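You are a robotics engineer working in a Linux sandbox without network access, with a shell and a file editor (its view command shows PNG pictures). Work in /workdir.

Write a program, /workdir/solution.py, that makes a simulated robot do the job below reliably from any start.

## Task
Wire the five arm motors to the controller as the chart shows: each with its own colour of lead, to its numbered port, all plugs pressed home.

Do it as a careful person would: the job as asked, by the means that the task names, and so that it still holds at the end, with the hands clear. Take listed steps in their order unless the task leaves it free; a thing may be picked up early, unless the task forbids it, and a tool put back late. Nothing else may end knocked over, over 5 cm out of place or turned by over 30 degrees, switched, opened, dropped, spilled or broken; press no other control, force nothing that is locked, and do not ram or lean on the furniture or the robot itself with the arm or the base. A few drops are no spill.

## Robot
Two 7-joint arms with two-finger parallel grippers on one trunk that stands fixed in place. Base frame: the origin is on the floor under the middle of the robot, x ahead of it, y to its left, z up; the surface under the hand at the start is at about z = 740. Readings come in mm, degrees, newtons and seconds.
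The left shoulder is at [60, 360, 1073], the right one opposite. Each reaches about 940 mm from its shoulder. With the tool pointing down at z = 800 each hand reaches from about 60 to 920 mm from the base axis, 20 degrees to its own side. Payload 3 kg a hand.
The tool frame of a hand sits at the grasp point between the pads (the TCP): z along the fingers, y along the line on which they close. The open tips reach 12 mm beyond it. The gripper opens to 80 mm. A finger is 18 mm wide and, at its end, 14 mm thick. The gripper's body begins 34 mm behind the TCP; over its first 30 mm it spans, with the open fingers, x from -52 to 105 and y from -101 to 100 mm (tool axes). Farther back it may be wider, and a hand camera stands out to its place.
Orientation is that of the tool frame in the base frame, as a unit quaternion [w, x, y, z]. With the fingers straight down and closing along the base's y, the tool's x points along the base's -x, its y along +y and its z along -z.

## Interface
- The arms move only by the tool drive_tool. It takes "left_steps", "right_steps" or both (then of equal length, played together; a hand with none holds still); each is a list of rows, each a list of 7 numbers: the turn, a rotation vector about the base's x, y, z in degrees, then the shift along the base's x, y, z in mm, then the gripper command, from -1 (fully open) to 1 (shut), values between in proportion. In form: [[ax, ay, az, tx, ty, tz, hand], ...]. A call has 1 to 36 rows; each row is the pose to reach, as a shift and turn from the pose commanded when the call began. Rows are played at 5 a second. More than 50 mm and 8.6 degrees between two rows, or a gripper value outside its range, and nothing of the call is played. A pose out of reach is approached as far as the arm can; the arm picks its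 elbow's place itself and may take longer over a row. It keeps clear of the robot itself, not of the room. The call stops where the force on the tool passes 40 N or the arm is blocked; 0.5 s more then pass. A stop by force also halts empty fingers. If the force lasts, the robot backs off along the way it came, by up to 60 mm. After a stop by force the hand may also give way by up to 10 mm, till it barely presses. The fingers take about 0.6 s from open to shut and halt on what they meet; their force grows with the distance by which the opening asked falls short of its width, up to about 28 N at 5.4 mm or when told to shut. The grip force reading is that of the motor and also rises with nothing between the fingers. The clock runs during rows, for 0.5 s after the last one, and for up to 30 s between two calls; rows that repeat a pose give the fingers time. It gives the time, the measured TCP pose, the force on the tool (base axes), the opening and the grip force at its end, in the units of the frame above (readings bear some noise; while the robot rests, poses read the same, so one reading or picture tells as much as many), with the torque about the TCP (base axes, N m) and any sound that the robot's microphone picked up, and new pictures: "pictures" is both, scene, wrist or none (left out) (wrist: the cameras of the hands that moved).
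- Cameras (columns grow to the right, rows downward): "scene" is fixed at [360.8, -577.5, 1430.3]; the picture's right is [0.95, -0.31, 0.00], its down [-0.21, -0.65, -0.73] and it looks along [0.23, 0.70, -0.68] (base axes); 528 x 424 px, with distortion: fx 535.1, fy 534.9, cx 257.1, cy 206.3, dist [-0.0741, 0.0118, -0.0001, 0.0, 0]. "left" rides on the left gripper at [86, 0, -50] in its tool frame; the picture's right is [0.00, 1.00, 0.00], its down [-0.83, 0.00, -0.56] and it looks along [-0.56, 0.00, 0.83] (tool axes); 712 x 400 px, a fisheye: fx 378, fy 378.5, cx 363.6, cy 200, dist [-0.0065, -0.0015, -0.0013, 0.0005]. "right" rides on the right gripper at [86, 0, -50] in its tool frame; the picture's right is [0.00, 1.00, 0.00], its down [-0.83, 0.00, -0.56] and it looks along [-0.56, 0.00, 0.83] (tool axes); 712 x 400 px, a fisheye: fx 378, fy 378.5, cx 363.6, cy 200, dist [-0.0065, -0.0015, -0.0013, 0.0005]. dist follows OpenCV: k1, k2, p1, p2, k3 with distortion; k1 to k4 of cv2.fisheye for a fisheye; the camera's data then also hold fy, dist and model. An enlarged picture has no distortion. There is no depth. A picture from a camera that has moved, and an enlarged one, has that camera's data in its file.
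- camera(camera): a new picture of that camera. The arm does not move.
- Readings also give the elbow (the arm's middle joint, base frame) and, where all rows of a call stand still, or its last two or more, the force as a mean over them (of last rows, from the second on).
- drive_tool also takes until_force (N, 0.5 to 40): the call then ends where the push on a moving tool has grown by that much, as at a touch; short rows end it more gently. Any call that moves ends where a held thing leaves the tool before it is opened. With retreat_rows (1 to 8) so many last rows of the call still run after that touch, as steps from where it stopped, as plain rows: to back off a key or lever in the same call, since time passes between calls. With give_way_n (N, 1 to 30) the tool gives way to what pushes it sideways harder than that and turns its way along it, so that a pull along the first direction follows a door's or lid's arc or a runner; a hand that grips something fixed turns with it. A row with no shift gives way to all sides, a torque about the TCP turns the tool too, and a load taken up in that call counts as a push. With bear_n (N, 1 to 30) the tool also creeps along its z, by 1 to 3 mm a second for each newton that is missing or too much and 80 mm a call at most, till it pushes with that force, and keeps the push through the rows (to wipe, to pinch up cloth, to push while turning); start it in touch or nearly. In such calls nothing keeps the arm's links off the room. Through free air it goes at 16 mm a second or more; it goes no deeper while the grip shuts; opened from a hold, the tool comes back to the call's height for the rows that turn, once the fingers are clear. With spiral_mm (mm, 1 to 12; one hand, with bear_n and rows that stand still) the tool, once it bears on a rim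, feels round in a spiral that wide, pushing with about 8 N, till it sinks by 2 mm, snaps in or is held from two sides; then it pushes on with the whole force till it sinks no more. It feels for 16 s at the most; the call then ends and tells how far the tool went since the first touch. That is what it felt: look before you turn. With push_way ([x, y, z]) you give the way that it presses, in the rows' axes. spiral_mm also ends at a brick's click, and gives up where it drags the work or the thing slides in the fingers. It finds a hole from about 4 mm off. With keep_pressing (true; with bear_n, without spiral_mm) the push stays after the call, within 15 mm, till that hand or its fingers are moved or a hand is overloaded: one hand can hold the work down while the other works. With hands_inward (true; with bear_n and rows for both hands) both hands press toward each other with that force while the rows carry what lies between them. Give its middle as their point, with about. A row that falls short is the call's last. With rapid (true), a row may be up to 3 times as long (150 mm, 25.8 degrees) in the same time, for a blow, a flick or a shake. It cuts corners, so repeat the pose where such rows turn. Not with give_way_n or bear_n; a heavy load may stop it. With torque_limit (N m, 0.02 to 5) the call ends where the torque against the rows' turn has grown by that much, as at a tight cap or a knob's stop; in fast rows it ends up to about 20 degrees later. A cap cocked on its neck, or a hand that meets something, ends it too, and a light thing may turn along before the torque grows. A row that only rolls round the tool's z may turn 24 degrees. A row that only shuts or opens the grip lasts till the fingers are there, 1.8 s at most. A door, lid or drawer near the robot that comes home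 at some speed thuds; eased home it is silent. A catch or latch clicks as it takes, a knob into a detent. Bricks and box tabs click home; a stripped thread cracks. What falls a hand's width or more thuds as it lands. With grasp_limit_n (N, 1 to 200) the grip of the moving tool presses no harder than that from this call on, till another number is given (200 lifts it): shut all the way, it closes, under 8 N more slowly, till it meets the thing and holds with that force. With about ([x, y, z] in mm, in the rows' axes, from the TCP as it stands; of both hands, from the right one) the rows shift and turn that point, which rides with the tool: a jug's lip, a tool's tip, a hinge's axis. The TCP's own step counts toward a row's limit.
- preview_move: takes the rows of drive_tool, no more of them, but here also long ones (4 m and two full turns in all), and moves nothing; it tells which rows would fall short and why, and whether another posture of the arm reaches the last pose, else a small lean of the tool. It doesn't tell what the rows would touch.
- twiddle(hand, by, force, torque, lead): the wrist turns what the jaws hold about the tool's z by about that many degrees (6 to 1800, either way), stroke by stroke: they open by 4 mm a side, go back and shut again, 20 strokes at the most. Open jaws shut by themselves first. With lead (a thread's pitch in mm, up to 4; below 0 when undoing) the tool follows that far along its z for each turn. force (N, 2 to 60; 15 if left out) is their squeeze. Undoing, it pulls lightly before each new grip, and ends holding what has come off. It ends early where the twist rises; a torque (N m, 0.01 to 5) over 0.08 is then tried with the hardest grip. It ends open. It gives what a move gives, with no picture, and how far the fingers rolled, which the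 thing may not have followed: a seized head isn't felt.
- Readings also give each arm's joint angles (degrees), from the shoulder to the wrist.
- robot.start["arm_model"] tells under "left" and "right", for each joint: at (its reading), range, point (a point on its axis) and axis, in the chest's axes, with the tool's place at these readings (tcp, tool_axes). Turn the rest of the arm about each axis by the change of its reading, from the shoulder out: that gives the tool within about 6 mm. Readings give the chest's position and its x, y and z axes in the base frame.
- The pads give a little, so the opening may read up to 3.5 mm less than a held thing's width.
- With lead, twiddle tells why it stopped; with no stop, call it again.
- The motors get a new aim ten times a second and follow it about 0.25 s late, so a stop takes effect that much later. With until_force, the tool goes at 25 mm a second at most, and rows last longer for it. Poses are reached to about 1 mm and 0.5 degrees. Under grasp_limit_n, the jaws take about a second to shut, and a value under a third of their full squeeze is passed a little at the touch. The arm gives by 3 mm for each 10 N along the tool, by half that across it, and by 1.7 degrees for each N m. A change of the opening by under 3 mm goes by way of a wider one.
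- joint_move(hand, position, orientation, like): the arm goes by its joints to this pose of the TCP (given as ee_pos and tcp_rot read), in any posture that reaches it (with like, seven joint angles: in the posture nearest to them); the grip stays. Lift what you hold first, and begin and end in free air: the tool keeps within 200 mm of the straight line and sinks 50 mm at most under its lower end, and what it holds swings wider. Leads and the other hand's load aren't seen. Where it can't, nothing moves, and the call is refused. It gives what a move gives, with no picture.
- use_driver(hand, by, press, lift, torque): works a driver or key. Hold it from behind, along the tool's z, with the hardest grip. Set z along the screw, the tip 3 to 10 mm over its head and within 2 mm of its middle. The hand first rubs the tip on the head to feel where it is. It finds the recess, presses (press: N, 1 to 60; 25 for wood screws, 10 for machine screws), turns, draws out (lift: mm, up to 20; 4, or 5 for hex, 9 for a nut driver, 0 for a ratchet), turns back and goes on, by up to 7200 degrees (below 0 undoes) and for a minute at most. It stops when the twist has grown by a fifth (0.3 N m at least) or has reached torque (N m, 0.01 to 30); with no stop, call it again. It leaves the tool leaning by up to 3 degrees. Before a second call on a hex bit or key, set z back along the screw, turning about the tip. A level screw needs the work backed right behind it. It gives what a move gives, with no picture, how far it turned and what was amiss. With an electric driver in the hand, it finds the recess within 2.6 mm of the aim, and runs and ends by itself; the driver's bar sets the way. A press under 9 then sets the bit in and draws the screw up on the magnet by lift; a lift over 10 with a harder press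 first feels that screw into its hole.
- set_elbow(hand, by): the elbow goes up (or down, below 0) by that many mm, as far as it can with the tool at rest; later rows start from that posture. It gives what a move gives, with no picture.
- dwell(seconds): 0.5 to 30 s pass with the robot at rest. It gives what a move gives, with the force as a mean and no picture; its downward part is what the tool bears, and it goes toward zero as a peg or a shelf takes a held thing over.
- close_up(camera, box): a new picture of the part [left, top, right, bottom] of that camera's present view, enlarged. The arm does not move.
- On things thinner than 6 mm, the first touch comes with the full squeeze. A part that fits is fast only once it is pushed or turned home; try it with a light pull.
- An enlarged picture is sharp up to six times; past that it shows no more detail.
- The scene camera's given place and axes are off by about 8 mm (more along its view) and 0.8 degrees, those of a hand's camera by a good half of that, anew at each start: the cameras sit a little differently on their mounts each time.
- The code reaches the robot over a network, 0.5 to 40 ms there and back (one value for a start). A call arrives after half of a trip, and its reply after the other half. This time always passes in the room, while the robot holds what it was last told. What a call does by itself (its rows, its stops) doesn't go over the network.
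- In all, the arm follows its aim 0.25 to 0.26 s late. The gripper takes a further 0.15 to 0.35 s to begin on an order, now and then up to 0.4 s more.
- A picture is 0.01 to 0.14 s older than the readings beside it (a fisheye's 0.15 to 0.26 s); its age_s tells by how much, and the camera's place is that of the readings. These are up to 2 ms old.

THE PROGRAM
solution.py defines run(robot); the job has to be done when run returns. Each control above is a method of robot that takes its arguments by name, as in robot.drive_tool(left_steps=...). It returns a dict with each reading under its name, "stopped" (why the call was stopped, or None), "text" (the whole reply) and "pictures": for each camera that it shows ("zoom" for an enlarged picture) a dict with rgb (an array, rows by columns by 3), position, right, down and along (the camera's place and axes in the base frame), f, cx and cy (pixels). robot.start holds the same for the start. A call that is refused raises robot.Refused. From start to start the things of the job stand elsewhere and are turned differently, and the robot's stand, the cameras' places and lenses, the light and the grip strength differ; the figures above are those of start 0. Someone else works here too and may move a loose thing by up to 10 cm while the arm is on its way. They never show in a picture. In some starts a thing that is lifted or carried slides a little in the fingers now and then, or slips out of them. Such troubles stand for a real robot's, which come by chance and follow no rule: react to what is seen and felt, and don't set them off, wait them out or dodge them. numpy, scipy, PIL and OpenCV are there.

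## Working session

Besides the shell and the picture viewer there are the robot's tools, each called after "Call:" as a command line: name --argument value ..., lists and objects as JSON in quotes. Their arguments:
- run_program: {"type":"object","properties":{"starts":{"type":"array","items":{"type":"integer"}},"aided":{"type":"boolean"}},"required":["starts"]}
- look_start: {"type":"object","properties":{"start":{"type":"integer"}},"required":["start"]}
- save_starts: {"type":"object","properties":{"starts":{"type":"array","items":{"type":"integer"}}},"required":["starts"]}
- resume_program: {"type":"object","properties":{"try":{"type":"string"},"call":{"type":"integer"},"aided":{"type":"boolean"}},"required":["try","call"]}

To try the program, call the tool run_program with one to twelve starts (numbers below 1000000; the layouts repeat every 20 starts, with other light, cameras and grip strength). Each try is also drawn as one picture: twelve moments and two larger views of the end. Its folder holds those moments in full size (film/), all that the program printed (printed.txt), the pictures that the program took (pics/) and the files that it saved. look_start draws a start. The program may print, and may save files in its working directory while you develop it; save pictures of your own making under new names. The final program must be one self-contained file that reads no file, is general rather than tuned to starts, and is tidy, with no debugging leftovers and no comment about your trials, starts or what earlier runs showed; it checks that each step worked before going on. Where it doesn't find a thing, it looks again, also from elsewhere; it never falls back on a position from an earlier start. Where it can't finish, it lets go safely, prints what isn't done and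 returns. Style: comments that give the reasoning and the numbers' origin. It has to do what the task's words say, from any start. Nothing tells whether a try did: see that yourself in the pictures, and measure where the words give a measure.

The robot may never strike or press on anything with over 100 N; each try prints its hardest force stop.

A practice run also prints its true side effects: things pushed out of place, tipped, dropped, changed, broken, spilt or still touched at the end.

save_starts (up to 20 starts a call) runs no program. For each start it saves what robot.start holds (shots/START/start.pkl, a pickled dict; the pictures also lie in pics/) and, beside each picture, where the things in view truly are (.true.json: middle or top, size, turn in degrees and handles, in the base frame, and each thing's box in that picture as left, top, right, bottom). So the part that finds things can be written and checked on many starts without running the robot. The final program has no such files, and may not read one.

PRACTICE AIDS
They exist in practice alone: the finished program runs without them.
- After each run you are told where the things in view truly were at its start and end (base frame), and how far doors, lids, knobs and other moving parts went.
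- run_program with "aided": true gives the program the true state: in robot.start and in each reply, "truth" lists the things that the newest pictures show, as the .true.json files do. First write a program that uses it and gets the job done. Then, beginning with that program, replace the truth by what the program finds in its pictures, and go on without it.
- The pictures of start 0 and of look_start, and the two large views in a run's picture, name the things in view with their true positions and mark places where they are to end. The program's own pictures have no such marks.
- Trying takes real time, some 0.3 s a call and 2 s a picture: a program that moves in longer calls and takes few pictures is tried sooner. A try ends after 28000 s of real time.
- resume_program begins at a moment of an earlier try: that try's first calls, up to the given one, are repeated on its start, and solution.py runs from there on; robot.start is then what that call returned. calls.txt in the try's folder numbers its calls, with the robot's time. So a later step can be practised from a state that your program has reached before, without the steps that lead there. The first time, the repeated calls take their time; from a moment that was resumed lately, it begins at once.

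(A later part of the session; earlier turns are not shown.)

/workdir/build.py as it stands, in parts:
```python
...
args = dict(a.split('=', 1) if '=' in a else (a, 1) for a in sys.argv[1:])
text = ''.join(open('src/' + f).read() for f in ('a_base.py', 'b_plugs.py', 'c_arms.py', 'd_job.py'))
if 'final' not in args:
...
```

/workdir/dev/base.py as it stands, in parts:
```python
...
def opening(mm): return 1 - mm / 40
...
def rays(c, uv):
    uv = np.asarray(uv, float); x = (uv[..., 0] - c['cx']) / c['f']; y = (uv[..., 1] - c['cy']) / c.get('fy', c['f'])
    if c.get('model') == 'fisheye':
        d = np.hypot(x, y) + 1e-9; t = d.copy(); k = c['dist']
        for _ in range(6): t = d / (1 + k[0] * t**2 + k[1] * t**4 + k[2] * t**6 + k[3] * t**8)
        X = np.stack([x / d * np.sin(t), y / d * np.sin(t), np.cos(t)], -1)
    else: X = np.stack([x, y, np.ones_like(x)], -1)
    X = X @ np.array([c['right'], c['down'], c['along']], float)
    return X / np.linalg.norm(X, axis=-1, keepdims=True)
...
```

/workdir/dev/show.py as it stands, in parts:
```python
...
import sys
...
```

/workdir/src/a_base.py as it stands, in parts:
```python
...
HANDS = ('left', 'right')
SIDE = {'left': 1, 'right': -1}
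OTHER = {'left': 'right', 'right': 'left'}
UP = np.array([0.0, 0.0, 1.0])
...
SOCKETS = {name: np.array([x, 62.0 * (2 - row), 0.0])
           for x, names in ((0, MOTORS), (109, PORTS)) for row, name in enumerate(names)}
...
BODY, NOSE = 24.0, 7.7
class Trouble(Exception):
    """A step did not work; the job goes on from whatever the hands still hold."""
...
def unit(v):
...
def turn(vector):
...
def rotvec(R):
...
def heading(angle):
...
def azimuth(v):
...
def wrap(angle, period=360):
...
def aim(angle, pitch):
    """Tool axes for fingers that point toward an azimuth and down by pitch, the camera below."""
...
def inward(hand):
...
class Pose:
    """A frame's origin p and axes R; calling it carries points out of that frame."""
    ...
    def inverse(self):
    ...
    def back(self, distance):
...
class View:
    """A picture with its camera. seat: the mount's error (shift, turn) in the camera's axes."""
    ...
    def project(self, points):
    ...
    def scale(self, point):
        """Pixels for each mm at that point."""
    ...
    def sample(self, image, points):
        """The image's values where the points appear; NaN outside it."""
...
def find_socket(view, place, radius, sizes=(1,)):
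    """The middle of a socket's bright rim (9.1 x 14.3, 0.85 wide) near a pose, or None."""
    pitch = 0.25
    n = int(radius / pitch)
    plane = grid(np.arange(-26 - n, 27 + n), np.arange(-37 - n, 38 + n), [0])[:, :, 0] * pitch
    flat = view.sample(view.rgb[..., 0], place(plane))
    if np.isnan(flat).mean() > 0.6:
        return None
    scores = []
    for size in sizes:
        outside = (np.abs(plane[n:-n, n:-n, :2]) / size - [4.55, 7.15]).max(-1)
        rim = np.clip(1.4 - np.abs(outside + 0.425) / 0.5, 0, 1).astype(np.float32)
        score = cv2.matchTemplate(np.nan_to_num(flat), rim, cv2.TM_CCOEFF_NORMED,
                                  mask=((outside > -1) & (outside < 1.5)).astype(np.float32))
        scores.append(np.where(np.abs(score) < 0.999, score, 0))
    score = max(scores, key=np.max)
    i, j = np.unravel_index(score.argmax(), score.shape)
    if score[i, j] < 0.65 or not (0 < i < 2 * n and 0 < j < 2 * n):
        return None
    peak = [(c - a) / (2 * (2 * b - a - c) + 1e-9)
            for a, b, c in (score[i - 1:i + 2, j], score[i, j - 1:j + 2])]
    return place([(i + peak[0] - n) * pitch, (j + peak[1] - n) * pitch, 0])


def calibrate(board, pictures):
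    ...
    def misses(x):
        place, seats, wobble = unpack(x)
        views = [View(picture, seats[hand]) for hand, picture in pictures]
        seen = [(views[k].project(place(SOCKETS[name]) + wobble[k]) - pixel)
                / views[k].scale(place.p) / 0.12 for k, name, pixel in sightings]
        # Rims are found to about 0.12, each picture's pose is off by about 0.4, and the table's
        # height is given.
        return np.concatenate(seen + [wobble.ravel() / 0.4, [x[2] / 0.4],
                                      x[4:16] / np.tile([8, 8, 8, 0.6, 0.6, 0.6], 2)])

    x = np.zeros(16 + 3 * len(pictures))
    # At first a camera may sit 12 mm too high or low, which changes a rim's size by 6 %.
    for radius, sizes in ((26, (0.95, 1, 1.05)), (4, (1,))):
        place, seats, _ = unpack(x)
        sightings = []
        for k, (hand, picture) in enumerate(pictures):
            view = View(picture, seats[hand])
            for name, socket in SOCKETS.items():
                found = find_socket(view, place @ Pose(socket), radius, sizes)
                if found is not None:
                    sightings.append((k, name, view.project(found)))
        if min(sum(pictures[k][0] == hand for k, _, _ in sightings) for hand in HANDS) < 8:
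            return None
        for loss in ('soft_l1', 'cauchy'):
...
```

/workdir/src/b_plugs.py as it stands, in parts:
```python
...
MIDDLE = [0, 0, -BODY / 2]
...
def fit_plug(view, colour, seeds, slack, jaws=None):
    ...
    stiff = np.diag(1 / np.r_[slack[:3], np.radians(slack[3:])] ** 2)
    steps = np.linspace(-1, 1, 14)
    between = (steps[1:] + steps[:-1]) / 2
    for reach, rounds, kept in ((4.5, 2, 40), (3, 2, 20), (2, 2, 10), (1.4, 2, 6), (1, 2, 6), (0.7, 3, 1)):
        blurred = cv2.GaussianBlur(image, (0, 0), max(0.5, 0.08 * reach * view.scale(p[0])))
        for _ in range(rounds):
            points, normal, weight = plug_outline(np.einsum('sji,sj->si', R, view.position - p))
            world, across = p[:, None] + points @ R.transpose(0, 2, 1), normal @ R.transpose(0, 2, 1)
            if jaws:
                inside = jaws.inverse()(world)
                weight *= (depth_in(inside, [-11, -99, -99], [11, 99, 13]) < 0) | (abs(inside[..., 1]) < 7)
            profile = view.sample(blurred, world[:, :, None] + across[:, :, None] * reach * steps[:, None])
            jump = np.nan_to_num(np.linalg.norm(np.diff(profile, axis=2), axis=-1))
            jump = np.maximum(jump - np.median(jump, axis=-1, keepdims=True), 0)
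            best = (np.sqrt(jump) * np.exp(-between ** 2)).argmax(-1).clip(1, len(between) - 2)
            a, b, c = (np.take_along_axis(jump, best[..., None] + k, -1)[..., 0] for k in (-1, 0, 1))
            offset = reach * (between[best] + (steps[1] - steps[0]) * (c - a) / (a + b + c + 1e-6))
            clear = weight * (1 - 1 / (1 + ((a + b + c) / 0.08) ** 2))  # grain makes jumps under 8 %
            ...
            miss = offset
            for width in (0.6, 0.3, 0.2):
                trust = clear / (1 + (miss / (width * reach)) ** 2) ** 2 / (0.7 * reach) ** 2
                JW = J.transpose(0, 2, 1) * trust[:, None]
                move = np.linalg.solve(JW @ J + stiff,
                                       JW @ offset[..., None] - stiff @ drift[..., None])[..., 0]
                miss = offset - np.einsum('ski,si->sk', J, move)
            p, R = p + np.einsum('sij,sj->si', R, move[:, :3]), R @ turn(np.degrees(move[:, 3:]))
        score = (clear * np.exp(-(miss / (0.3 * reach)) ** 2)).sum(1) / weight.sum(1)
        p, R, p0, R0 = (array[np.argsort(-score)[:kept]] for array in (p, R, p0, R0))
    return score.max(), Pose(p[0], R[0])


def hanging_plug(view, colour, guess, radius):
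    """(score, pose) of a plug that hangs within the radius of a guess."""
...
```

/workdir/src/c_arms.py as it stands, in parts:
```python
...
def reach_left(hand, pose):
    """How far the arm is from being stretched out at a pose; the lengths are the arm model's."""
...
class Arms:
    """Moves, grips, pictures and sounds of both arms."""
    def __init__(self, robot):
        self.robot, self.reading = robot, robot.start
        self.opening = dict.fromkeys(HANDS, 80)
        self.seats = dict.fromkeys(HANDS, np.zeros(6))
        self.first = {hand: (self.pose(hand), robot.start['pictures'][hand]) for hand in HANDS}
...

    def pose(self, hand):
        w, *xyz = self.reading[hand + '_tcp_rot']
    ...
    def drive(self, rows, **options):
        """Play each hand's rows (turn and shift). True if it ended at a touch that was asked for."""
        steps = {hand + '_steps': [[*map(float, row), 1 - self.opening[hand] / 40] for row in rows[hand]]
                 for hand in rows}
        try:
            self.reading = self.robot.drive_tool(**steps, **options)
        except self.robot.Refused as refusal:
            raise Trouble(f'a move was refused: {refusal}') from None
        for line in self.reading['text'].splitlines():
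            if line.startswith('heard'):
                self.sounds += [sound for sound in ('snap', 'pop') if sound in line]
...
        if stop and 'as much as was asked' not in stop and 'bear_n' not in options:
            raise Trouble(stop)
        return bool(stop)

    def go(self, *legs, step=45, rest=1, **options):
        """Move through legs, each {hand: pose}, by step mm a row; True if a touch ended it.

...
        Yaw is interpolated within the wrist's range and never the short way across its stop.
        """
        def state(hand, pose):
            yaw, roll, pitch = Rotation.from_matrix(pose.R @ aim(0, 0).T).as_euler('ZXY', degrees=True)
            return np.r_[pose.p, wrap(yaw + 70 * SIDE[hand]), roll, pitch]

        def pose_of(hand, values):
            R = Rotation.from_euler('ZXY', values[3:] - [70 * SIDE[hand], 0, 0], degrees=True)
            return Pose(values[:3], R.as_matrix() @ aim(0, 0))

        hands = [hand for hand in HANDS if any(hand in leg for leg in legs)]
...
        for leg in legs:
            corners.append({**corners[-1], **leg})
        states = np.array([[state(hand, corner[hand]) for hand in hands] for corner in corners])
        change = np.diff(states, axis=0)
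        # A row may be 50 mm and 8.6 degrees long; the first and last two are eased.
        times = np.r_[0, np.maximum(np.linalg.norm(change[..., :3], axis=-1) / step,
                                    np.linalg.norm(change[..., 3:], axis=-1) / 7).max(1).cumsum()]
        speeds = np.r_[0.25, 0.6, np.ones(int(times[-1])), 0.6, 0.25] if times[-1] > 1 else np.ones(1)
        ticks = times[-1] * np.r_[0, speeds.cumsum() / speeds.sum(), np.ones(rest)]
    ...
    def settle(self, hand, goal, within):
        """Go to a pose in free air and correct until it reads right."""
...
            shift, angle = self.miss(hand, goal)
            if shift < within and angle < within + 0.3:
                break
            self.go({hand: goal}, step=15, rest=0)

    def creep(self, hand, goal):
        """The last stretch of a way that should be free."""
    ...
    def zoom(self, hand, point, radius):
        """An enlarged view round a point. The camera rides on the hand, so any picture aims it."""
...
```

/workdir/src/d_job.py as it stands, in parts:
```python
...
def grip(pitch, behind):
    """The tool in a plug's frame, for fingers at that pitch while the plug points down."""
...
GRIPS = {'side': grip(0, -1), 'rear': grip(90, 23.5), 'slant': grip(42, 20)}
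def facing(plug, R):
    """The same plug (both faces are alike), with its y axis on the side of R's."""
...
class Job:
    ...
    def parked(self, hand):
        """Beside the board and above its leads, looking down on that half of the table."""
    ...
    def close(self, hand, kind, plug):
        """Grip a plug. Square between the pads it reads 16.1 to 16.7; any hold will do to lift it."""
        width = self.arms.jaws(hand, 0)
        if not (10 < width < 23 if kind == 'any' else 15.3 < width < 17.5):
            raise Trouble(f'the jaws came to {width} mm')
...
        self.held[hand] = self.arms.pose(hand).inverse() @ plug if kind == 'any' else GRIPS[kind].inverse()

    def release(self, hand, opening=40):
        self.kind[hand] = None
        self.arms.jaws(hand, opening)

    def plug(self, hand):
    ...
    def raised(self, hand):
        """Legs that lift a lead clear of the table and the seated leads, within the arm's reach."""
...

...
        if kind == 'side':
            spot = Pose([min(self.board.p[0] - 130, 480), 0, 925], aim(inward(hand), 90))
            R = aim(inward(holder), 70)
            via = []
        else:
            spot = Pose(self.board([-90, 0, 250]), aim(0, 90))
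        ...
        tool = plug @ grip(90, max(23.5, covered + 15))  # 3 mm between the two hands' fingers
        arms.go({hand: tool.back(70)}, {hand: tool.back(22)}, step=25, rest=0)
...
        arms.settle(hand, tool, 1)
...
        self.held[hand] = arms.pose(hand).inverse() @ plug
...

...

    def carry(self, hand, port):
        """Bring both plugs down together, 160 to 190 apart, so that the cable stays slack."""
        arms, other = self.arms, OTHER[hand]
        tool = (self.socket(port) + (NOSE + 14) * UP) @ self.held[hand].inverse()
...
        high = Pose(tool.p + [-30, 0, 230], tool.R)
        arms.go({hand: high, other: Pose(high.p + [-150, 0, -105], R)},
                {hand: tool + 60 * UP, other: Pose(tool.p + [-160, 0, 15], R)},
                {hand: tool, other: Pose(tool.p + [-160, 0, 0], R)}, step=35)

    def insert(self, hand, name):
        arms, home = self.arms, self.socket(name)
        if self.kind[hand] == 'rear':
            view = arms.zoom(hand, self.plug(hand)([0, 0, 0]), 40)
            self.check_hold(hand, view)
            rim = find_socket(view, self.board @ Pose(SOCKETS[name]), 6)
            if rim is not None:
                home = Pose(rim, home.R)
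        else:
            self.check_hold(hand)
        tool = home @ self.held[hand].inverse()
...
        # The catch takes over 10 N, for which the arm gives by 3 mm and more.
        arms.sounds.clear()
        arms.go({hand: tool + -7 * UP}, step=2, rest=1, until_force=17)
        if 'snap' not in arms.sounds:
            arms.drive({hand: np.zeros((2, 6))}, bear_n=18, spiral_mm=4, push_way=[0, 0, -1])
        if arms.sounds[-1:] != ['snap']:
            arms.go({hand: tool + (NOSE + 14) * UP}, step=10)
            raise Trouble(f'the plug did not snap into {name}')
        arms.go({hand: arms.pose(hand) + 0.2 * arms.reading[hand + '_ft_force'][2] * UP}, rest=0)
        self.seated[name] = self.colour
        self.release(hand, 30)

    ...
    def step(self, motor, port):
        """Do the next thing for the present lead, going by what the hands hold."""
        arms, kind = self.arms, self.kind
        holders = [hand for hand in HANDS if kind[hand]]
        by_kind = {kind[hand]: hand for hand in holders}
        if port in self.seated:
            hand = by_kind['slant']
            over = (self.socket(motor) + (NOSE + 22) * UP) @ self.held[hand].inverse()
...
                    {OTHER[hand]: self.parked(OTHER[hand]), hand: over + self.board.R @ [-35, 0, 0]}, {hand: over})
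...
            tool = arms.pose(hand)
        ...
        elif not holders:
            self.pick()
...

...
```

View /workdir/m.png

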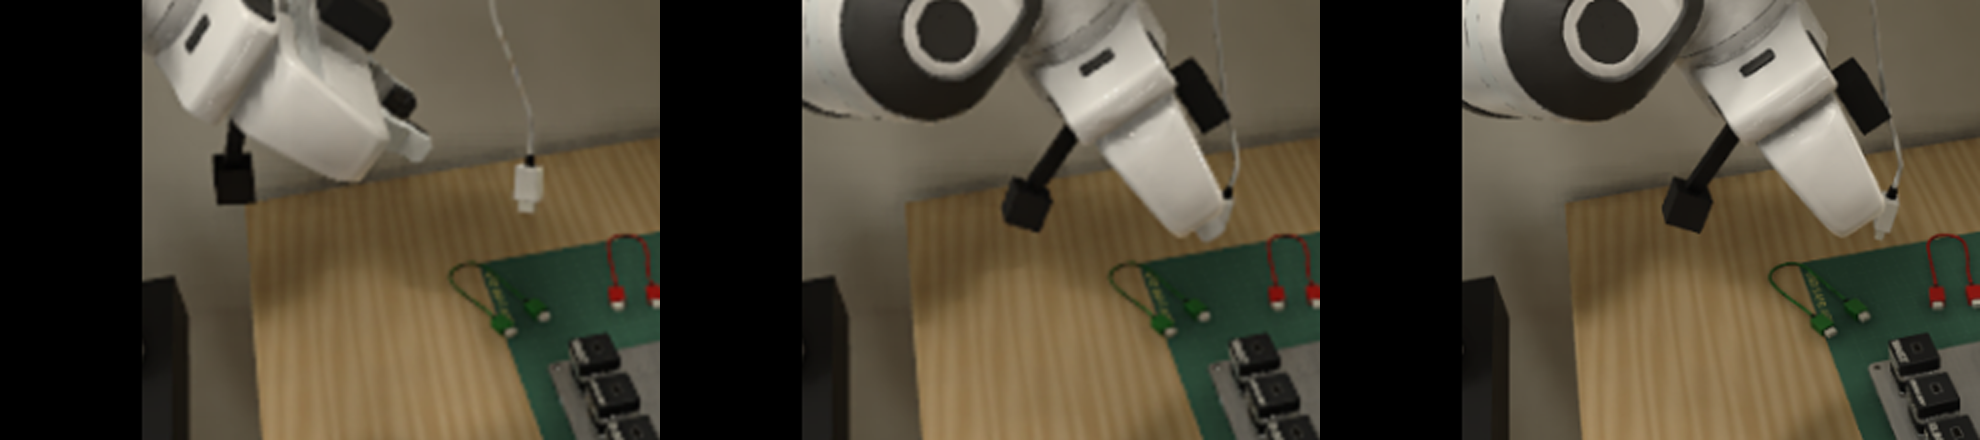

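```bash
cd /workdir; cat > dev/x1.py <<'E'
def run(robot):
    a = Arms(robot); np.set_printoptions(precision=2)
    G = {'left': Pose([690, 110, 900], aim(0, 90)), 'right': Pose([560, -150, 880], aim(0, 44))}
    a.go({'left': G['left'] + 100 * UP, 'right': Pose([560, -150, 980], aim(0, 75))}, G)
    def mv(d, n=1, hold=0, **kw):
        p = {h: a.pose(h) for h in HANDS}
        a.drive({h: [[0, 0, 0, *(np.array(d) * min(1, (k + 1) / n))] for k in range(n + hold)] for h in HANDS}, **kw)
        print(d, n, hold, kw, *[f'{a.pose(h).p - p[h].p} {rotvec(a.pose(h).R @ p[h].R.T)}' for h in HANDS])
    mv([0, 0, 0]); mv([0, 0, 0], hold=4)
    for d in ([.5, 0, 0], [.5, 0, 0], [-.5, 0, 0], [0, 1, 0], [0, 1, 0], [0, -1, 0], [0, -1, 0], [1, 0, 0], [-1, 0, 0], [0, .3, 0], [0, -.3, 0]): mv(d)
    for d in ([0, 1, 0], [0, -1, 0], [1, 0, 0], [-1, 0, 0]): mv(d, 2, 3)
    for d in ([0, 0, -4], [0, 0, -4], [0, 0, -4], [1, 0, -4], [0, 1, -4], [-1, -1, -4], [0, 0, -4]): mv(d, 2)
    mv([0, 0, 20], 2); mv([0, 0, -10], 5); mv([0, 0, -10], 5)
E
python3 build.py extra=dev/x1.py
```

```text
(no output)
```

Call:
run_program --starts '[0]' --aided true

```text
start 0: the program ran to its end; ended at 33 s after 28 calls; force stops 0; side effects: none; picture: runs/012_start0/film.png
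truly, at the start (base frame, mm): red motor lead middle [683.0, 361.0, 743.0]; red plug middle [641.0, 288.0, 746.0], turned -14.0 degrees; red plug middle [684.0, 277.0, 746.0], turned -15.0 degrees; yellow motor lead middle [700.0, -257.0, 743.0]; yellow plug middle [644.0, -192.0, 746.0], turned 26.0 degrees; yellow plug middle [684.0, -173.0, 746.0], turned 26.0 degrees; green motor lead middle [502.0, 362.0, 743.0]; green plug middle [510.0, 278.0, 746.0], turned 21.0 degrees; green plug middle [551.0, 293.0, 746.0], turned 20.0 degrees; blue motor lead middle [529.0, -159.0, 743.0]; blue plug middle [465.0, -104.0, 746.0], turned 35.0 degrees; blue plug middle [501.0, -79.0, 746.0], turned 35.0 degrees; white motor lead middle [779.0, 315.0, 743.0]; white plug middle [777.0, 230.0, 746.0], turned 14.0 degrees; white plug middle [820.0, 241.0, 746.0], turned 14.0 degrees; wiring chart middle [859.0, -21.0, 873.0], turned -90.0 degrees
truly, at the end (base frame, mm): red motor lead middle [683.0, 361.0, 743.0]; red plug middle [641.0, 288.0, 746.0], turned -14.0 degrees; red plug middle [684.0, 277.0, 746.0], turned -15.0 degrees; yellow motor lead middle [700.0, -257.0, 743.0]; yellow plug middle [644.0, -192.0, 746.0], turned 26.0 degrees; yellow plug middle [684.0, -173.0, 746.0], turned 26.0 degrees; green motor lead middle [502.0, 362.0, 743.0]; green plug middle [510.0, 278.0, 746.0], turned 21.0 degrees; green plug middle [551.0, 293.0, 746.0], turned 20.0 degrees; blue motor lead middle [529.0, -159.0, 743.0]; blue plug middle [465.0, -104.0, 746.0], turned 35.0 degrees; blue plug middle [501.0, -79.0, 746.0], turned 35.0 degrees; white motor lead middle [779.0, 315.0, 743.0]; white plug middle [777.0, 230.0, 746.0], turned 14.0 degrees; white plug middle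 [820.0, 241.0, 746.0], turned 14.0 degrees; wiring chart middle [859.0, -21.0, 873.0], turned -90.0 degrees
[0, 0, 0] 1 0 {} [0.  0.  0.2] [0. 0. 0.] [0.  0.1 0.1] [0. 0. 0.]
[0, 0, 0] 1 4 {} [0. 0. 0.] [0. 0. 0.] [0. 0. 0.] [0. 0. 0.]
[0.5, 0, 0] 1 0 {} [1.  0.  0.1] [0. 0. 0.] [0. 0. 0.] [0. 0. 0.]
[0.5, 0, 0] 1 0 {} [ 0.8 -0.5  0. ] [0. 0. 0.] [ 1.3  0.2 -0.3] [0. 0. 0.]
[-0.5, 0, 0] 1 0 {} [-0.1  0.   0. ] [0. 0. 0.] [0.  0.  0.1] [0. 0. 0.]
[0, 1, 0] 1 0 {} [-0.9  0.4  0.2] [0. 0. 0.] [0.6 1.1 0.1] [0. 0. 0.]
[0, 1, 0] 1 0 {} [ 0.5  0.6 -0.1] [0. 0. 0.] [0.2 1.1 0. ] [0. 0. 0.]
[0, -1, 0] 1 0 {} [0. 0. 0.] [0. 0. 0.] [-0.1  0.   0. ] [0. 0. 0.]
[0, -1, 0] 1 0 {} [-0.4 -0.9  0.1] [0. 0. 0.] [ 0.6 -1.4 -0.1] [0. 0. 0.]
[1, 0, 0] 1 0 {} [ 1.1 -0.5 -0.2] [0. 0. 0.] [ 1.1 -0.3 -1. ] [0. 0. 0.]
[-1, 0, 0] 1 0 {} [-1.2  0.7  0.2] [0. 0. 0.] [-1.1  0.4  0.1] [0. 0. 0.]
[0, 0.3, 0] 1 0 {} [0.2 0.  0. ] [0. 0. 0.] [0.1 0.1 0. ] [0. 0. 0.]
[0, -0.3, 0] 1 0 {} [ 0.  -0.1 -0.1] [0. 0. 0.] [0. 0. 0.] [0. 0. 0.]
[0, 1, 0] 2 3 {} [0.2 1.  0.9] [0. 0. 0.] [-0.5  1.2  1. ] [0. 0. 0.]
[0, -1, 0] 2 3 {} [-0.4 -0.9  0.1] [0. 0. 0.] [-0.5 -1.5  0. ] [0. 0. 0.]
[1, 0, 0] 2 3 {} [ 0.1 -0.1  0. ] [0. 0. 0.] [ 1.3  0.5 -1.2] [0. 0. 0.]
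[-1, 0, 0] 2 3 {} [-0.2 -0.8 -1.1] [0.   0.   0.11] [-1.9 -1.2  0.2] [0. 0. 0.]
[0, 0, -4] 2 0 {} [ 0.2  1.  -3.6] [ 0.    0.   -0.11] [ 1.3  0.8 -3.8] [0. 0. 0.]
[0, 0, -4] 2 0 {} [ 0.2 -0.1 -3.6] [0. 0. 0.] [-0.3 -0.8 -3.8] [0. 0. 0.]
[0, 0, -4] 2 0 {} [ 0.1 -0.3 -4.7] [0. 0. 0.] [ 0.3  0.8 -4.1] [0. 0. 0.]
[1, 0, -4] 2 0 {} [ 0.6 -0.3 -4. ] [0. 0. 0.] [ 0.1 -0.6 -4.6] [0. 0. 0.]
[0, 1, -4] 2 0 {} [-0.1  1.7 -4.3] [0. 0. 0.] [ 0.3  1.  -3.8] [0. 0. 0.]
[-1, -1, -4] 2 0 {} [-0.7 -1.4 -2.8] [0. 0. 0.] [-1.2 -0.6 -3.5] [0. 0. 0.]
[0, 0, -4] 2 0 {} [ 0.4  1.  -4.3] [0. 0. 0.] [ 0.3  0.  -3.7] [0. 0. 0.]
[0, 0, 20] 2 0 {} [ 0.2 -0.5 19.3] [0.   0.   0.11] [-0.5 -1.  18.5] [0. 0. 0.]
[0, 0, -10] 5 0 {} [  0.7   1.  -10.1] [ 0.    0.   -0.11] [ 0.9  0.9 -9. ] [0. 0. 0.]
[0, 0, -10] 5 0 {} [-1.1 -1.6 -9. ] [0. 0. 0.] [ -1.2   0.2 -10.5] [0. 0. 0.]
```

```bash
cd /workdir; python3 - <<'E'
import re
def sub(f,a,b):
    s=open(f).read(); assert s.count(a)==1,(f,a,s.count(a)); open(f,'w').write(s.replace(a,b))
def between(f,a,b,new):
    s=open(f).read(); i=s.index(a); j=s.index(b,i) if b else len(s); open(f,'w').write(s[:i]+new+s[j:])
open('dev/ed.py','w').write('''
def sub(f,a,b):
    s=open(f).read(); assert s.count(a)==1,(f,a,s.count(a)); open(f,'w').write(s.replace(a,b))
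def between(f,a,b,new):
    s=open(f).read(); i=s.index(a); j=s.index(b,i) if b else len(s); open(f,'w').write(s[:i]+new+s[j:])
A,B,C,D=['src/'+f for f in ('a_base.py','b_plugs.py','c_arms.py','d_job.py')]
''')
A,B,C,D=['src/'+f for f in ('a_base.py','b_plugs.py','c_arms.py','d_job.py')]
sub(A,'''        views = [View(picture, seats[hand]) for hand, picture in pictures]
        seen = [(views[k].project(place(SOCKETS[name]) + wobble[k]) - pixel)
                / views[k].scale(place.p) / 0.12 for k, name, pixel in sightings]
''','''        views = [View(picture, seats[hand]) for hand, picture in pictures]
        seen = [(view.project(place(rims[:, :3]) + shift) - rims[:, 3:]).ravel() / view.scale(place.p) / 0.12
                for view, shift, rims in zip(views, wobble, sightings)]
''')
between(A,"        for k, (hand, picture) in enumerate(pictures):","            return None",'''        for hand, picture in pictures:
            view = View(picture, seats[hand])
            rims = [(socket, find_socket(view, place @ Pose(socket), radius, sizes))
                    for socket in SOCKETS.values()]
            sightings.append(np.reshape([[*socket, *view.project(rim)] for socket, rim in rims
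                                         if rim is not None], (-1, 5)))
        if min(sum(len(rims) for (owner, _), rims in zip(pictures, sightings) if owner == hand)
               for hand in HANDS) < 8:
''')
sub(C,"        self.sounds = []\n","        self.sounds = []\n        self.asked = {hand: self.pose(hand).p for hand in HANDS}\n")
sub(C,'''        stop = self.reading['stopped']
''','''        stop = self.reading['stopped']
        for hand in rows:
            self.asked[hand] = (self.pose(hand).p if stop or 'bear_n' in options
                                else self.asked[hand] + rows[hand][-1][3:])
''')
sub(C,'''        Rows count from the measured pose, so each move also takes out the error of the last.
''','''        The joints stick within a millimetre or two of their aim, at random, so the start is
        taken half way between where the hand was sent and where it is.
''')
sub(C,'''        corners = [{hand: self.pose(hand) for hand in hands}]
''','''        for hand in hands:
            self.asked[hand] = (self.asked[hand] + self.pose(hand).p) / 2
        corners = [{hand: Pose(self.asked[hand], self.pose(hand).R) for hand in hands}]
''')
sub(C,"for _ in range(5):\n            shift","for _ in range(6):\n            shift")
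between(D,"    def take(self, hand, kind):","    # ---- into the sockets",'''    def station(self, height):
        """Where leads change hands: over free table in front of the board."""
        return np.array([min(self.board.p[0] - 130, 480), 0, height])

    def take(self, hand, kind):
        """Grip the plug that hangs from the other hand."""
        arms, holder = self.arms, OTHER[hand]
        spot, R = Pose(self.station(925), aim(inward(hand), 90)), aim(inward(holder), 70)
        # The cable is stiff: its end hangs about 55 aside, the way it leaves the holder. A plug
        # held from behind sends it out past the palm, on the camera's side.
        rear = -R @ self.held[holder].R[:, 2]
        way, drop = (R[:, 0], 210) if self.kind[holder] == 'rear' else (rear, 240 - 35 * rear[2])
        arms.opening[hand] = 44
        arms.go(*self.raised(holder), {holder: Pose(spot.p - 55 * unit(way * [1, 1, 0]) + drop * UP, R),
                                       hand: (spot @ grip(15, 10)).back(100)}, rest=3)

        def lean(plug):
            """How far the nose leans away from the taker."""
            return np.degrees(np.arcsin(plug.R[:, 2] @ heading(inward(hand))))

        def tool_for(plug):
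            # Steeper than about 35 in the room, the back of the hand would push the cable away.
            return plug @ (GRIPS['side'] if kind == 'side' else grip(np.clip(30 + lean(plug), 36, 45), 20))

        plug = spot
        for radius in (90, 40, 40, 40):
            score, plug = hanging_plug(arms.zoom(hand, plug(MIDDLE), radius), self.colour, plug(MIDDLE), radius)
            if score < 0.45:
                raise Trouble('no plug is seen hanging')
            plug = facing(plug, spot.R)
            twist = wrap(azimuth(spot.R[:, 1]) - azimuth(plug.R[:, 1]))
            if radius == 40 and abs(twist) < 15:
                break
            # The holder turns the plug square to the taker and brings it to the spot.
            moves = [Pose(spot.p, turn((twist + half) * UP)) @ Pose(-plug.p) for half in (0, 180)]
            move = max(moves, key=lambda move: min(reach_left(holder, move @ arms.pose(holder)), 15)
                       + (kind == 'slant') * min(lean(move @ plug), 0))
            plug = facing(move @ plug, spot.R)
            arms.go({holder: move @ arms.pose(holder), hand: tool_for(plug).back(45)}, step=25, rest=3)
        else:
            raise Trouble('the hanging plug does not come square')
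        tool = tool_for(plug)
        arms.go({hand: tool.back(30)}, {hand: tool}, step=12, rest=0)
        arms.settle(hand, tool, 1.5)
        self.close(hand, kind, plug)

    def hand_over(self, hand):
        """Grip from behind the plug that the other hand holds from the side."""
        arms, giver = self.arms, OTHER[hand]
        offer = Pose(self.station(985), aim(inward(giver), 35))
        # Here the cable is slack, and the plug that is let go swings down clear of the giver.
        arms.go({giver: offer, hand: Pose(offer.p + [0, 110 * SIDE[hand], 140], aim(inward(hand), 70))}, step=30)
        self.release(hand)
        plug = facing(self.plug(giver), arms.pose(hand).R)
        tool = plug @ GRIPS['rear']
        arms.go({hand: tool.back(70)}, {hand: tool.back(15)}, step=25, rest=0)
        arms.creep(hand, tool)
        arms.settle(hand, tool, 1.5)
        self.close(hand, 'rear', plug)
        self.release(giver, 44)
        arms.go({giver: offer.back(30)}, {giver: offer.back(60), hand: tool.back(80)}, rest=0)

''')
between(D,"        self.kind[hand] = kind\n        self.held[hand] = self.arms","    def release",'''        self.kind[hand] = kind
        # The pads centre the plug and turn it parallel to themselves.
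        seen = self.arms.pose(hand).inverse() @ plug
        nose = unit(seen.R[:, 2] * [1, 0, 1])
        self.held[hand] = Pose(seen.p * [1, 0, 1], np.column_stack([np.cross([0, 1, 0], nose), [0, 1, 0], nose]))

''')
between(D,"        R = self.board.R @ aim(0, 48)","    def insert",'''        # The motor hand waits in front of the motors, turned so that the hands stay 35 apart.
        R, side = aim(-65 * SIDE[other], 35), SIDE[other]
        arms.go({hand: tool + [-60, 0, 245], other: Pose(tool.p + [-170, 50 * side, 100], R)},
                {hand: tool + 95 * UP, other: Pose(tool.p + [-160, 60 * side, 45], R)},
                {hand: tool, other: Pose(tool.p + [-155, 65 * side, 25], R)}, step=35)

''')
sub(D,'''        arms.go({hand: tool + (NOSE + 12) * UP}, {hand: tool + (NOSE + 2) * UP}, step=15, rest=0)
        arms.settle(hand, tool + (NOSE + 2) * UP, 0.35)
''','''        arms.go({hand: tool + (NOSE + 10) * UP}, {hand: tool + (NOSE + 2) * UP}, step=10, rest=0)
        arms.settle(hand, tool + (NOSE + 2) * UP, 0.7)
''')
between(D,"            arms.go({OTHER[hand]: arms.pose(OTHER[hand]) + 150","            self.insert(hand, motor)",'''            steep = Pose(arms.pose(hand).p + [-5, -30 * SIDE[hand], 25], aim(-40 * SIDE[hand], 72))
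            arms.go({OTHER[hand]: arms.pose(OTHER[hand]) + 150 * UP},
                    {OTHER[hand]: self.parked(OTHER[hand]), hand: steep},
                    {hand: Pose(over.p + [-30, 0, 15], aim(0, 65))}, {hand: over})
''')
sub(B,"""            if jaws:
""","""            weight *= np.isfinite(view.sample(blurred, world)[..., 0])
            if jaws:
""")
sub(B,"/ weight.sum(1)\n","/ (weight.sum(1) + 1)\n")
E
python3 build.py assist
```

```text
(no output)
```

Call:
run_program --starts '[0]' --aided true

```text
start 0: the program ran to its end; ended at 157 s after 84 calls; force stops 0; side effects: green motor lead b is still touched; picture: runs/013_start0/film.png
truly, at the start (base frame, mm): red motor lead middle [683.0, 361.0, 743.0]; red plug middle [641.0, 288.0, 746.0], turned -14.0 degrees; red plug middle [684.0, 277.0, 746.0], turned -15.0 degrees; yellow motor lead middle [700.0, -257.0, 743.0]; yellow plug middle [644.0, -192.0, 746.0], turned 26.0 degrees; yellow plug middle [684.0, -173.0, 746.0], turned 26.0 degrees; green motor lead middle [502.0, 362.0, 743.0]; green plug middle [510.0, 278.0, 746.0], turned 21.0 degrees; green plug middle [551.0, 293.0, 746.0], turned 20.0 degrees; blue motor lead middle [529.0, -159.0, 743.0]; blue plug middle [465.0, -104.0, 746.0], turned 35.0 degrees; blue plug middle [501.0, -79.0, 746.0], turned 35.0 degrees; white motor lead middle [779.0, 315.0, 743.0]; white plug middle [777.0, 230.0, 746.0], turned 14.0 degrees; white plug middle [820.0, 241.0, 746.0], turned 14.0 degrees; wiring chart middle [859.0, -21.0, 873.0], turned -90.0 degrees
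truly, at the end (base frame, mm): red motor lead middle [680.0, 363.0, 743.0]; red plug middle [641.0, 288.0, 746.0], turned -14.0 degrees; red plug middle [683.0, 278.0, 746.0], turned -10.0 degrees; yellow motor lead middle [700.0, -257.0, 743.0]; yellow plug middle [644.0, -192.0, 746.0], turned 26.0 degrees; yellow plug middle [684.0, -173.0, 746.0], turned 26.0 degrees; green motor lead middle [431.0, -8.0, 1066.0]; green plug middle [445.0, 4.0, 931.0], turned 5.0 degrees; green plug middle [470.0, -33.0, 1120.0], turned -125.0 degrees; blue motor lead middle [529.0, -159.0, 743.0]; blue plug middle [465.0, -104.0, 746.0], turned 35.0 degrees; blue plug middle [501.0, -79.0, 746.0], turned 35.0 degrees; white motor lead middle [630.0, -23.0, 821.0]; white plug middle [690.0, 40.0, 798.0], turned -90.0 degrees; white plug middle [581.0, -84.0, 798.0], turned -90.0 degrees; wiring chart middle [859.0, -21.0, 873.0], turned -90.0 degrees
  calibrated (array([580.6,  39.8, 789.9]), np.float64(0.04), {'left': array([ 0.3,  1.4,  1.5,  0. ,  0.2, -0.2]), 'right': array([ 0.6,  3.9, -7.3, -0.3,  0.1, -0. ])}) from [580.  36. 790.] in 14.2s
  chart [767.2 -22.7 739.9] WAr2 SHy4 ELg1 WRb5 GRw3
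  ASSISTED hang #23 0.13 c [420.9 -19.  926.2] yaw 35 tilt 15
  ASSISTED hang #25 0.39 c [464.6   5.5 929.6] yaw -5 tilt 8
  ASSISTED hang #37 0.30 c [432.9 -19.5 934.5] yaw 55 tilt 16
  ASSISTED hang #39 0.47 c [449.8  -3.1 930.2] yaw -2 tilt 16
  ASSISTED held #44
  ASSISTED hang #70 0.63 c [439.7   4.2 933.3] yaw -4 tilt 10
Traceback (most recent call last):
  File "solution.py", line 1045, in run
    try: _run(_Robot(robot))
         ~~~~^^^^^^^^^^^^^^^
  File "solution.py", line 948, in run
    job.wire(*row)
    ~~~~~~~~^^^^^^
  File "solution.py", line 941, in wire
    self.step(motor, port)
    ~~~~~~~~~^^^^^^^^^^^^^
  File "solution.py", line 1031, in step
    return _step(self, *a)
  File "solution.py", line 934, in step
    self.take(OTHER[holders[0]], 'slant')
    ~~~~~~~~~^^^^^^^^^^^^^^^^^^^^^^^^^^^^
  File "solution.py", line 851, in take
    arms.go({hand: tool.back(30)}, {hand: tool}, step=12, rest=0)
    ~~~~~~~^^^^^^^^^^^^^^^^^^^^^^^^^^^^^^^^^^^^^^^^^^^^^^^^^^^^^^
  File "solution.py", line 603, in go
    raise Trouble('an arm fell short')
<run_path>.Trouble: an arm fell short

END #84 t157.4 real 429s cpu 26s {'3': 'white', 'GRIPPER': 'white'}
```

```bash
cd /workdir; sed -n '/STEP #20/,$p;/STEP #21/,$p' runs/013_start0/log.txt | uniq | cut -c1-210 | head -100; python3 dev/show.py 4 480 runs/013_start0/*_h[ae]*.pkl
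```

```text
STEP #21 t41.6 white {'left': 'any', 'right': None} [] 19:55:57
 #22 t47.8 n28  l [450.4, -53.6, 1173.9] F[-0.2, -1.0, -0.4] w16.2 q[ 53  -7 -10 116  16  58 -54] r [451.1, -96.6, 962.1] F[0.3, -0.4, 0.4] w43.7 q[  24    3  -10  148   94   70 -149]
  hang #23 0.00 guess [450.6  -0.  937. ] None | true [421.0, -19.0, 926.0] yaw 34 tilt 15
  ASSISTED hang #23 0.13 c [420.9 -19.  926.2] yaw 35 tilt 15
 #24 t50.8 n11  l [456.0, -47.1, 1178.6] F[0.2, -0.4, 0.0] w16.2 q[ 52  -1 -12 105  21  75 -90] r [449.6, -44.2, 913.6] F[1.1, 0.7, 0.2] w43.7 q[  23   29   -8  140  111  103 -161]
  hang #25 0.00 guess [451.9  -2.7 936.6] None | true [466.0, 6.0, 929.0] yaw -5 tilt 11
  ASSISTED hang #25 0.39 c [464.6   5.5 929.6] yaw -5 tilt 8
 #26 t53.4 n8  r [464.0, 6.4, 919.3] F[-0.7, 0.2, 0.2] w43.7 q[  30   21   -6  140  118   82 -154]
 #27 t54.1 n1  r [463.4, 5.5, 921.0] F[0.1, 0.0, -0.2] w43.7 q[  30   20   -6  140  118   81 -154]
 #28 t55.2 n1  r [463.7, 5.9, 919.8] F[-1.0, 0.6, -0.2] w16.5 q[  30   21   -6  140  118   81 -154]
STEP #28 t55.2 white {'left': 'any', 'right': 'side'} [] 19:56:42
 #29 t57.8 n10  l [450.5, 108.6, 1122.8] F[-0.4, 0.0, 0.2] w16.3 q[ 47 -23 -18 137  12  55 -67] r [450.0, -0.4, 985.9] F[-0.2, 0.4, -0.2] w16.5 q[  38   -1   -4  141   89   42 -128]
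 #30 t58.9 n1  l [450.6, 108.6, 1122.8] F[-0.9, 0.7, -0.2] w40.2 q[ 47 -22 -18 137  12  56 -67]
 #31 t61.3 n9  l [448.6, 22.3, 1019.4] F[0.8, -0.7, 0.5] w40.2 q[ 61  -8 -24 142  48  33 -91]
 #32 t63.2 n7 {'until_force': 7} l [451.1, 13.6, 1007.3] F[0.8, 0.1, 0.6] w40.2 q[ 62  -6 -24 141  51  32 -94]
 #33 t64.5 n1  l [451.1, 13.7, 1007.4] F[0.7, 0.6, -0.2] w16.6 q[ 62  -6 -24 141  51  32 -94]
 #34 t65.7 n1  r [450.0, -0.5, 985.8] F[-0.4, -0.7, 0.6] w44.6 q[  38   -1   -4  141   90   42 -129]
 #35 t67.4 n6  l [450.9, 59.1, 1071.9] F[-1.0, 0.1, -0.6] w16.8 q[ 58 -18 -26 143  35  39 -83] r [448.7, -49.4, 1020.1] F[-0.1, 0.2, 0.4] w44.6 q[  35   -9   -6  145   80   46 -124]
STEP #35 t67.4 white {'left': 'rear', 'right': None} [] 19:57:18
 #36 t69.8 n9  l [451.3, -55.9, 1135.1] F[0.0, 0.3, 0.6] w16.8 q[ 58  -6 -14 120  16  53 -55] r [450.2, -97.1, 961.4] F[-0.2, 0.2, 0.7] w44.6 q[  28    3  -15  148   94   71 -149]
  hang #37 0.00 guess [450.6  -0.  937. ] None | true [434.0, -19.0, 934.0] yaw 55 tilt 17
  ASSISTED hang #37 0.30 c [432.9 -19.5 934.5] yaw 55 tilt 16
 #38 t75.5 n14  l [431.9, -38.1, 1133.8] F[-0.1, -0.7, -0.2] w16.8 q[  57    0  -16  110   20   77 -110] r [458.2, -43.2, 966.5] F[0.1, 0.4, 0.3] w44.6 q[ 110   50  -92  143  111   98 -122]
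  hang #39 0.00 guess [452.3  -2.9 936.5] None | true [451.0, -3.0, 931.0] yaw -2 tilt 17
  ASSISTED hang #39 0.47 c [449.8  -3.1 930.2] yaw -2 tilt 16
 #40 t77.8 n7  r [450.7, -7.0, 940.6] F[0.0, -0.1, 1.1] w44.6 q[ 112   57  -87  143  121   98 -119]
 #41 t79.4 n1  r [450.7, -6.8, 940.5] F[1.0, 0.4, 0.0] w16.6 q[ 112   57  -87  143  121   98 -119]
STEP #41 t79.4 white {'left': 'rear', 'right': 'slant'} [] 19:57:55
  held #42 0.55 moved [-0.3  0.4 -0.4] [ 0.3 -3.1 -0.2] c [449.   -3.7 930.6] yaw -2 tilt 19 | true [450.0, -2.0, 932.0] yaw -2 tilt 17
 #43 t87.0 n33  l [688.4, 41.3, 836.7] F[-0.2, -0.7, -0.2] w16.8 q[ 44  46 -21  88  20  49  16] r [534.2, -24.9, 860.5] F[-0.2, 0.0, 0.4] w16.6 q[ 106   66  -74  137  142   74 -114]
  held #44 0.29 moved [-4.  -0.2 -1.2] [ 0.  -2.3 -0.1] c [691.9  41.1 821.7] yaw 90 tilt 2 | true [686.0, 41.0, 822.0] yaw 89 tilt 2
  ASSISTED held #44
 #45 t88.9 n5  l [690.0, 39.4, 823.0] F[0.3, -0.5, 0.7] w16.8 q[ 44  48 -20  87  20  48  16]
 #46 t89.6 n1  l [690.1, 39.6, 823.7] F[0.1, 0.5, 0.5] w16.8 q[ 43  48 -20  87  20  48  16]
 #47 t92.8 n13 {'until_force': 17} l [691.4, 40.6, 813.5] F[1.3, 1.0, 10.4] w16.8 q[ 43  49 -20  87  20  47  16]
   NOTE #47 ['heard: snap']
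 #48 t93.5 n1  l [691.4, 40.6, 813.5] F[3.5, 0.7, 2.6] w16.8 q[ 43  49 -20  87  20  47  16]
 #49 t94.6 n1  l [690.1, 39.9, 812.4] F[0.2, 0.0, -0.6] w30.5 q[ 43  49 -20  87  20  47  16]
STEP #49 t94.6 white {'left': None, 'right': 'slant'} ['3'] 19:58:49
 #50 t101.0 n29  l [601.2, 340.1, 1078.8] F[0.5, -0.4, -0.6] w30.5 q[ 29  -1 -26 119  -1  63 -87] r [582.1, -85.0, 837.3] F[1.0, 0.4, -0.2] w16.6 q[110  82 -69 125 116  29 -29]
  held #51 0.72 moved [-0.5 -1.1  0.6] [-0.1  3.8 -0.1] c [583.3 -85.5 826.7] yaw -90 tilt 4 | true [585.0, -85.0, 827.0] yaw -90 tilt 2
 #52 t102.9 n5  r [577.9, -83.4, 818.7] F[-0.3, 0.3, -0.9] w16.6 q[110  83 -66 123 123  23 -33]
 #53 t103.6 n1  r [579.0, -83.3, 818.6] F[0.2, -0.1, -0.6] w16.6 q[110  84 -66 123 124  23 -33]
 #54 t106.7 n13 {'until_force': 17} r [578.2, -83.9, 807.9] F[-3.6, 2.3, 14.5] w16.6 q[110  84 -65 122 126  23 -34]
   NOTE #54 ['heard: snap']
 #55 t107.7 n1  r [578.3, -83.9, 808.0] F[0.3, 1.5, 0.4] w16.6 q[109  84 -65 122 125  23 -33]
 #56 t108.8 n1  r [578.3, -84.0, 808.0] F[1.2, -0.4, -0.3] w29.6 q[109  84 -65 122 125  23 -33]
 #57 t111.3 n10  r [536.0, -85.2, 978.2] F[0.3, 0.0, -0.1] w29.6 q[116  57 -91 129  65  55  -9]
STEP #57 t111.3 green {'left': None, 'right': None} ['3', 'GRIPPER'] 19:59:34
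 #58 t115.5 n18  l [599.7, 340.1, 1079.0] F[-0.9, -0.2, 0.1] w50.5 q[ 29  -2 -26 119  -1  62 -87] r [599.9, -258.5, 1079.0] F[-0.5, -0.6, -1.0] w49.5 q[  95   27  -94  116   29   69 -100]
  lying #59 [(1.74, 512, 278, -68), (1.56, 553, 294, -69), (1.0, 898, -122, -62)] | true [(510.0, 278.0, 746.0, 21.0), (551.0, 293.0, 746.0, 20.0)]
  lying #60 [] | true [(510.0, 278.0, 746.0, 21.0), (551.0, 293.0, 746.0, 20.0)]
 #61 t119.3 n11  l [511.9, 284.4, 812.3] F[0.0, 0.7, 0.7] w32.6 q[ 31  17 -18 145  15  19 -70]
  lying #62 [(1.97, 510, 277, -76), (1.57, 551, 292, -72)] | true [(510.0, 278.0, 746.0, 21.0), (551.0, 293.0, 746.0, 20.0)]
 #63 t121.3 n6  l [509.3, 279.8, 770.2] F[0.1, 0.6, 0.2] w32.6 q[ 25  24 -11 143  19  14 -80]
 #64 t123.3 n7 {'until_force': 7} l [508.9, 279.6, 755.4] F[-1.2, -0.1, 0.1] w32.6 q[ 23  26 -10 142  20  13 -81]
 #65 t124.0 n1  l [509.0, 279.6, 754.3] F[-0.4, 0.1, -0.2] w32.6 q[ 23  26  -9 142  20  12 -81]
 #66 t125.1 n1  l [509.1, 279.5, 754.3] F[0.4, -1.1, -0.3] w16.4 q[ 23  26  -9 142  20  12 -81]
STEP #66 t125.1 green {'left': 'any', 'right': None} ['3', 'GRIPPER'] 19:59:57
 #67 t130.9 n26  l [449.7, -52.4, 1176.1] F[-0.4, -0.3, 0.0] w16.4 q[ 44  -7  -2 116  17  59 -54] r [450.7, -96.8, 960.8] F[0.3, -0.1, 0.0] w43.4 q[ 127   -8 -113  148   91   64 -151]
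  hang #68 0.55 guess [450.6  -0.  937. ] c [479.9 -14.7 922.6] yaw -23 tilt 13 | true [479.0, -9.0, 923.0] yaw -27 tilt 13
 #69 t133.8 n10  l [435.0, -47.3, 1187.2] F[-0.2, 0.4, -0.7] w16.4 q[ 43 -12   3 120  10  54 -27] r [453.0, -45.0, 919.7] F[-0.2, -0.7, 0.0] w43.4 q[ 139  -41 -125  140   88   63 -179]
  hang #70 0.00 guess [448.1  -1.3 936.7] None | true [439.0, 5.0, 933.0] yaw -3 tilt 11
  ASSISTED hang #70 0.63 c [439.7   4.2 933.3] yaw -4 tilt 10
 #71 t136.3 n8  r [441.4, 3.8, 924.8] F[-1.0, -0.3, 0.4] w43.4 q[ 143  -38 -119  141  105   53 -183]
 #72 t137.6 n1  r [441.3, 3.9, 924.3] F[-0.2, 0.1, 0.5] w16.3 q[ 143  -38 -119  141  105   53 -183]
STEP #72 t137.6 green {'left': 'any', 'right': 'side'} ['3', 'GRIPPER'] 20:00:36
 #73 t140.2 n10  l [449.0, 108.8, 1126.3] F[0.4, 0.4, 0.2] w16.4 q[ 43 -23 -14 137  14  56 -68] r [448.7, 0.9, 984.8] F[-1.1, 0.0, 0.0] w16.3 q[ 134    4 -100  141   91   45 -128]
 #74 t141.3 n1  l [449.3, 108.6, 1125.5] F[0.0, 0.3, 0.3] w40.4 q[ 43 -23 -14 137  14  56 -68]
 #75 t143.7 n9  l [451.1, 23.7, 1017.0] F[-0.1, 0.7, 0.7] w40.4 q[ 57  -8 -20 141  51  34 -95]
 #76 t145.6 n7 {'until_force': 7} l [449.2, 15.1, 1005.3] F[0.7, -0.1, 0.1] w40.4 q[ 58  -6 -20 141  53  33 -96]
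 #77 t146.9 n1  l [449.0, 15.3, 1005.3] F[-0.1, -0.5, 1.9] w16.5 q[ 58  -6 -20 141  54  32 -96]
 #78 t148.1 n1  r [449.2, 0.7, 984.3] F[0.0, -0.3, -0.9] w44.6 q[ 134    3  -99  140   91   44 -128]
 #79 t149.8 n6  l [448.9, 62.1, 1069.9] F[-0.3, 0.3, -1.0] w16.5 q[ 52 -18 -20 143  39  40 -87] r [452.0, -48.9, 1019.1] F[0.4, 0.0, 0.1] w44.6 q[ 139   20 -116  144   90   64 -125]
STEP #79 t149.8 green {'left': 'rear', 'right': None} ['3', 'GRIPPER'] 20:01:13
 #80 t152.1 n9  l [449.9, -57.0, 1135.0] F[-0.2, -0.9, -0.4] w16.5 q[ 51  -6  -7 120  17  53 -55] r [449.5, -94.4, 960.3] F[0.0, -1.0, -0.1] w44.6 q[ 130   -7 -115  148   92   65 -150]
  hang #81 0.65 guess [450.6  -0.  937. ] c [464.  -25.1 932.8] yaw -55 tilt 13 | true [465.0, -21.0, 934.0] yaw -50 tilt 13
 #82 t155.8 n14  l [466.7, -30.7, 1134.1] F[-0.6, -0.8, -0.3] w16.5 q[ 43  -9   1 126  -4  43  11] r [444.2, -43.8, 967.1] F[-0.1, 0.8, 0.1] w44.6 q[ 138    8 -110  147  102   53 -148]
  hang #83 0.76 guess [448.7  -1.9 936.7] c [447.5   2.  930.7] yaw -1 tilt 9 | true [447.0, 3.0, 931.0] yaw 4 tilt 13
 #84 t157.4 n8  r [445.1, -36.4, 964.1] F[0.3, 1.1, -0.2] w44.6 q[ 138    5 -108  146  102   50 -148]
Traceback (most recent call last):
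  File "solution.py", line 1045, in run
    try: _run(_Robot(robot))
         ~~~~^^^^^^^^^^^^^^^
  File "solution.py", line 948, in run
    job.wire(*row)
    ~~~~~~~~^^^^^^
  File "solution.py", line 941, in wire
    self.step(motor, port)
    ~~~~~~~~~^^^^^^^^^^^^^
  File "solution.py", line 1031, in step
    return _step(self, *a)
  File "solution.py", line 934, in step
    self.take(OTHER[holders[0]], 'slant')
    ~~~~~~~~~^^^^^^^^^^^^^^^^^^^^^^^^^^^^
  File "solution.py", line 851, in take
    arms.go({hand: tool.back(30)}, {hand: tool}, step=12, rest=0)
    ~~~~~~~^^^^^^^^^^^^^^^^^^^^^^^^^^^^^^^^^^^^^^^^^^^^^^^^^^^^^^
  File "solution.py", line 603, in go
    raise Trouble('an arm fell short')
```

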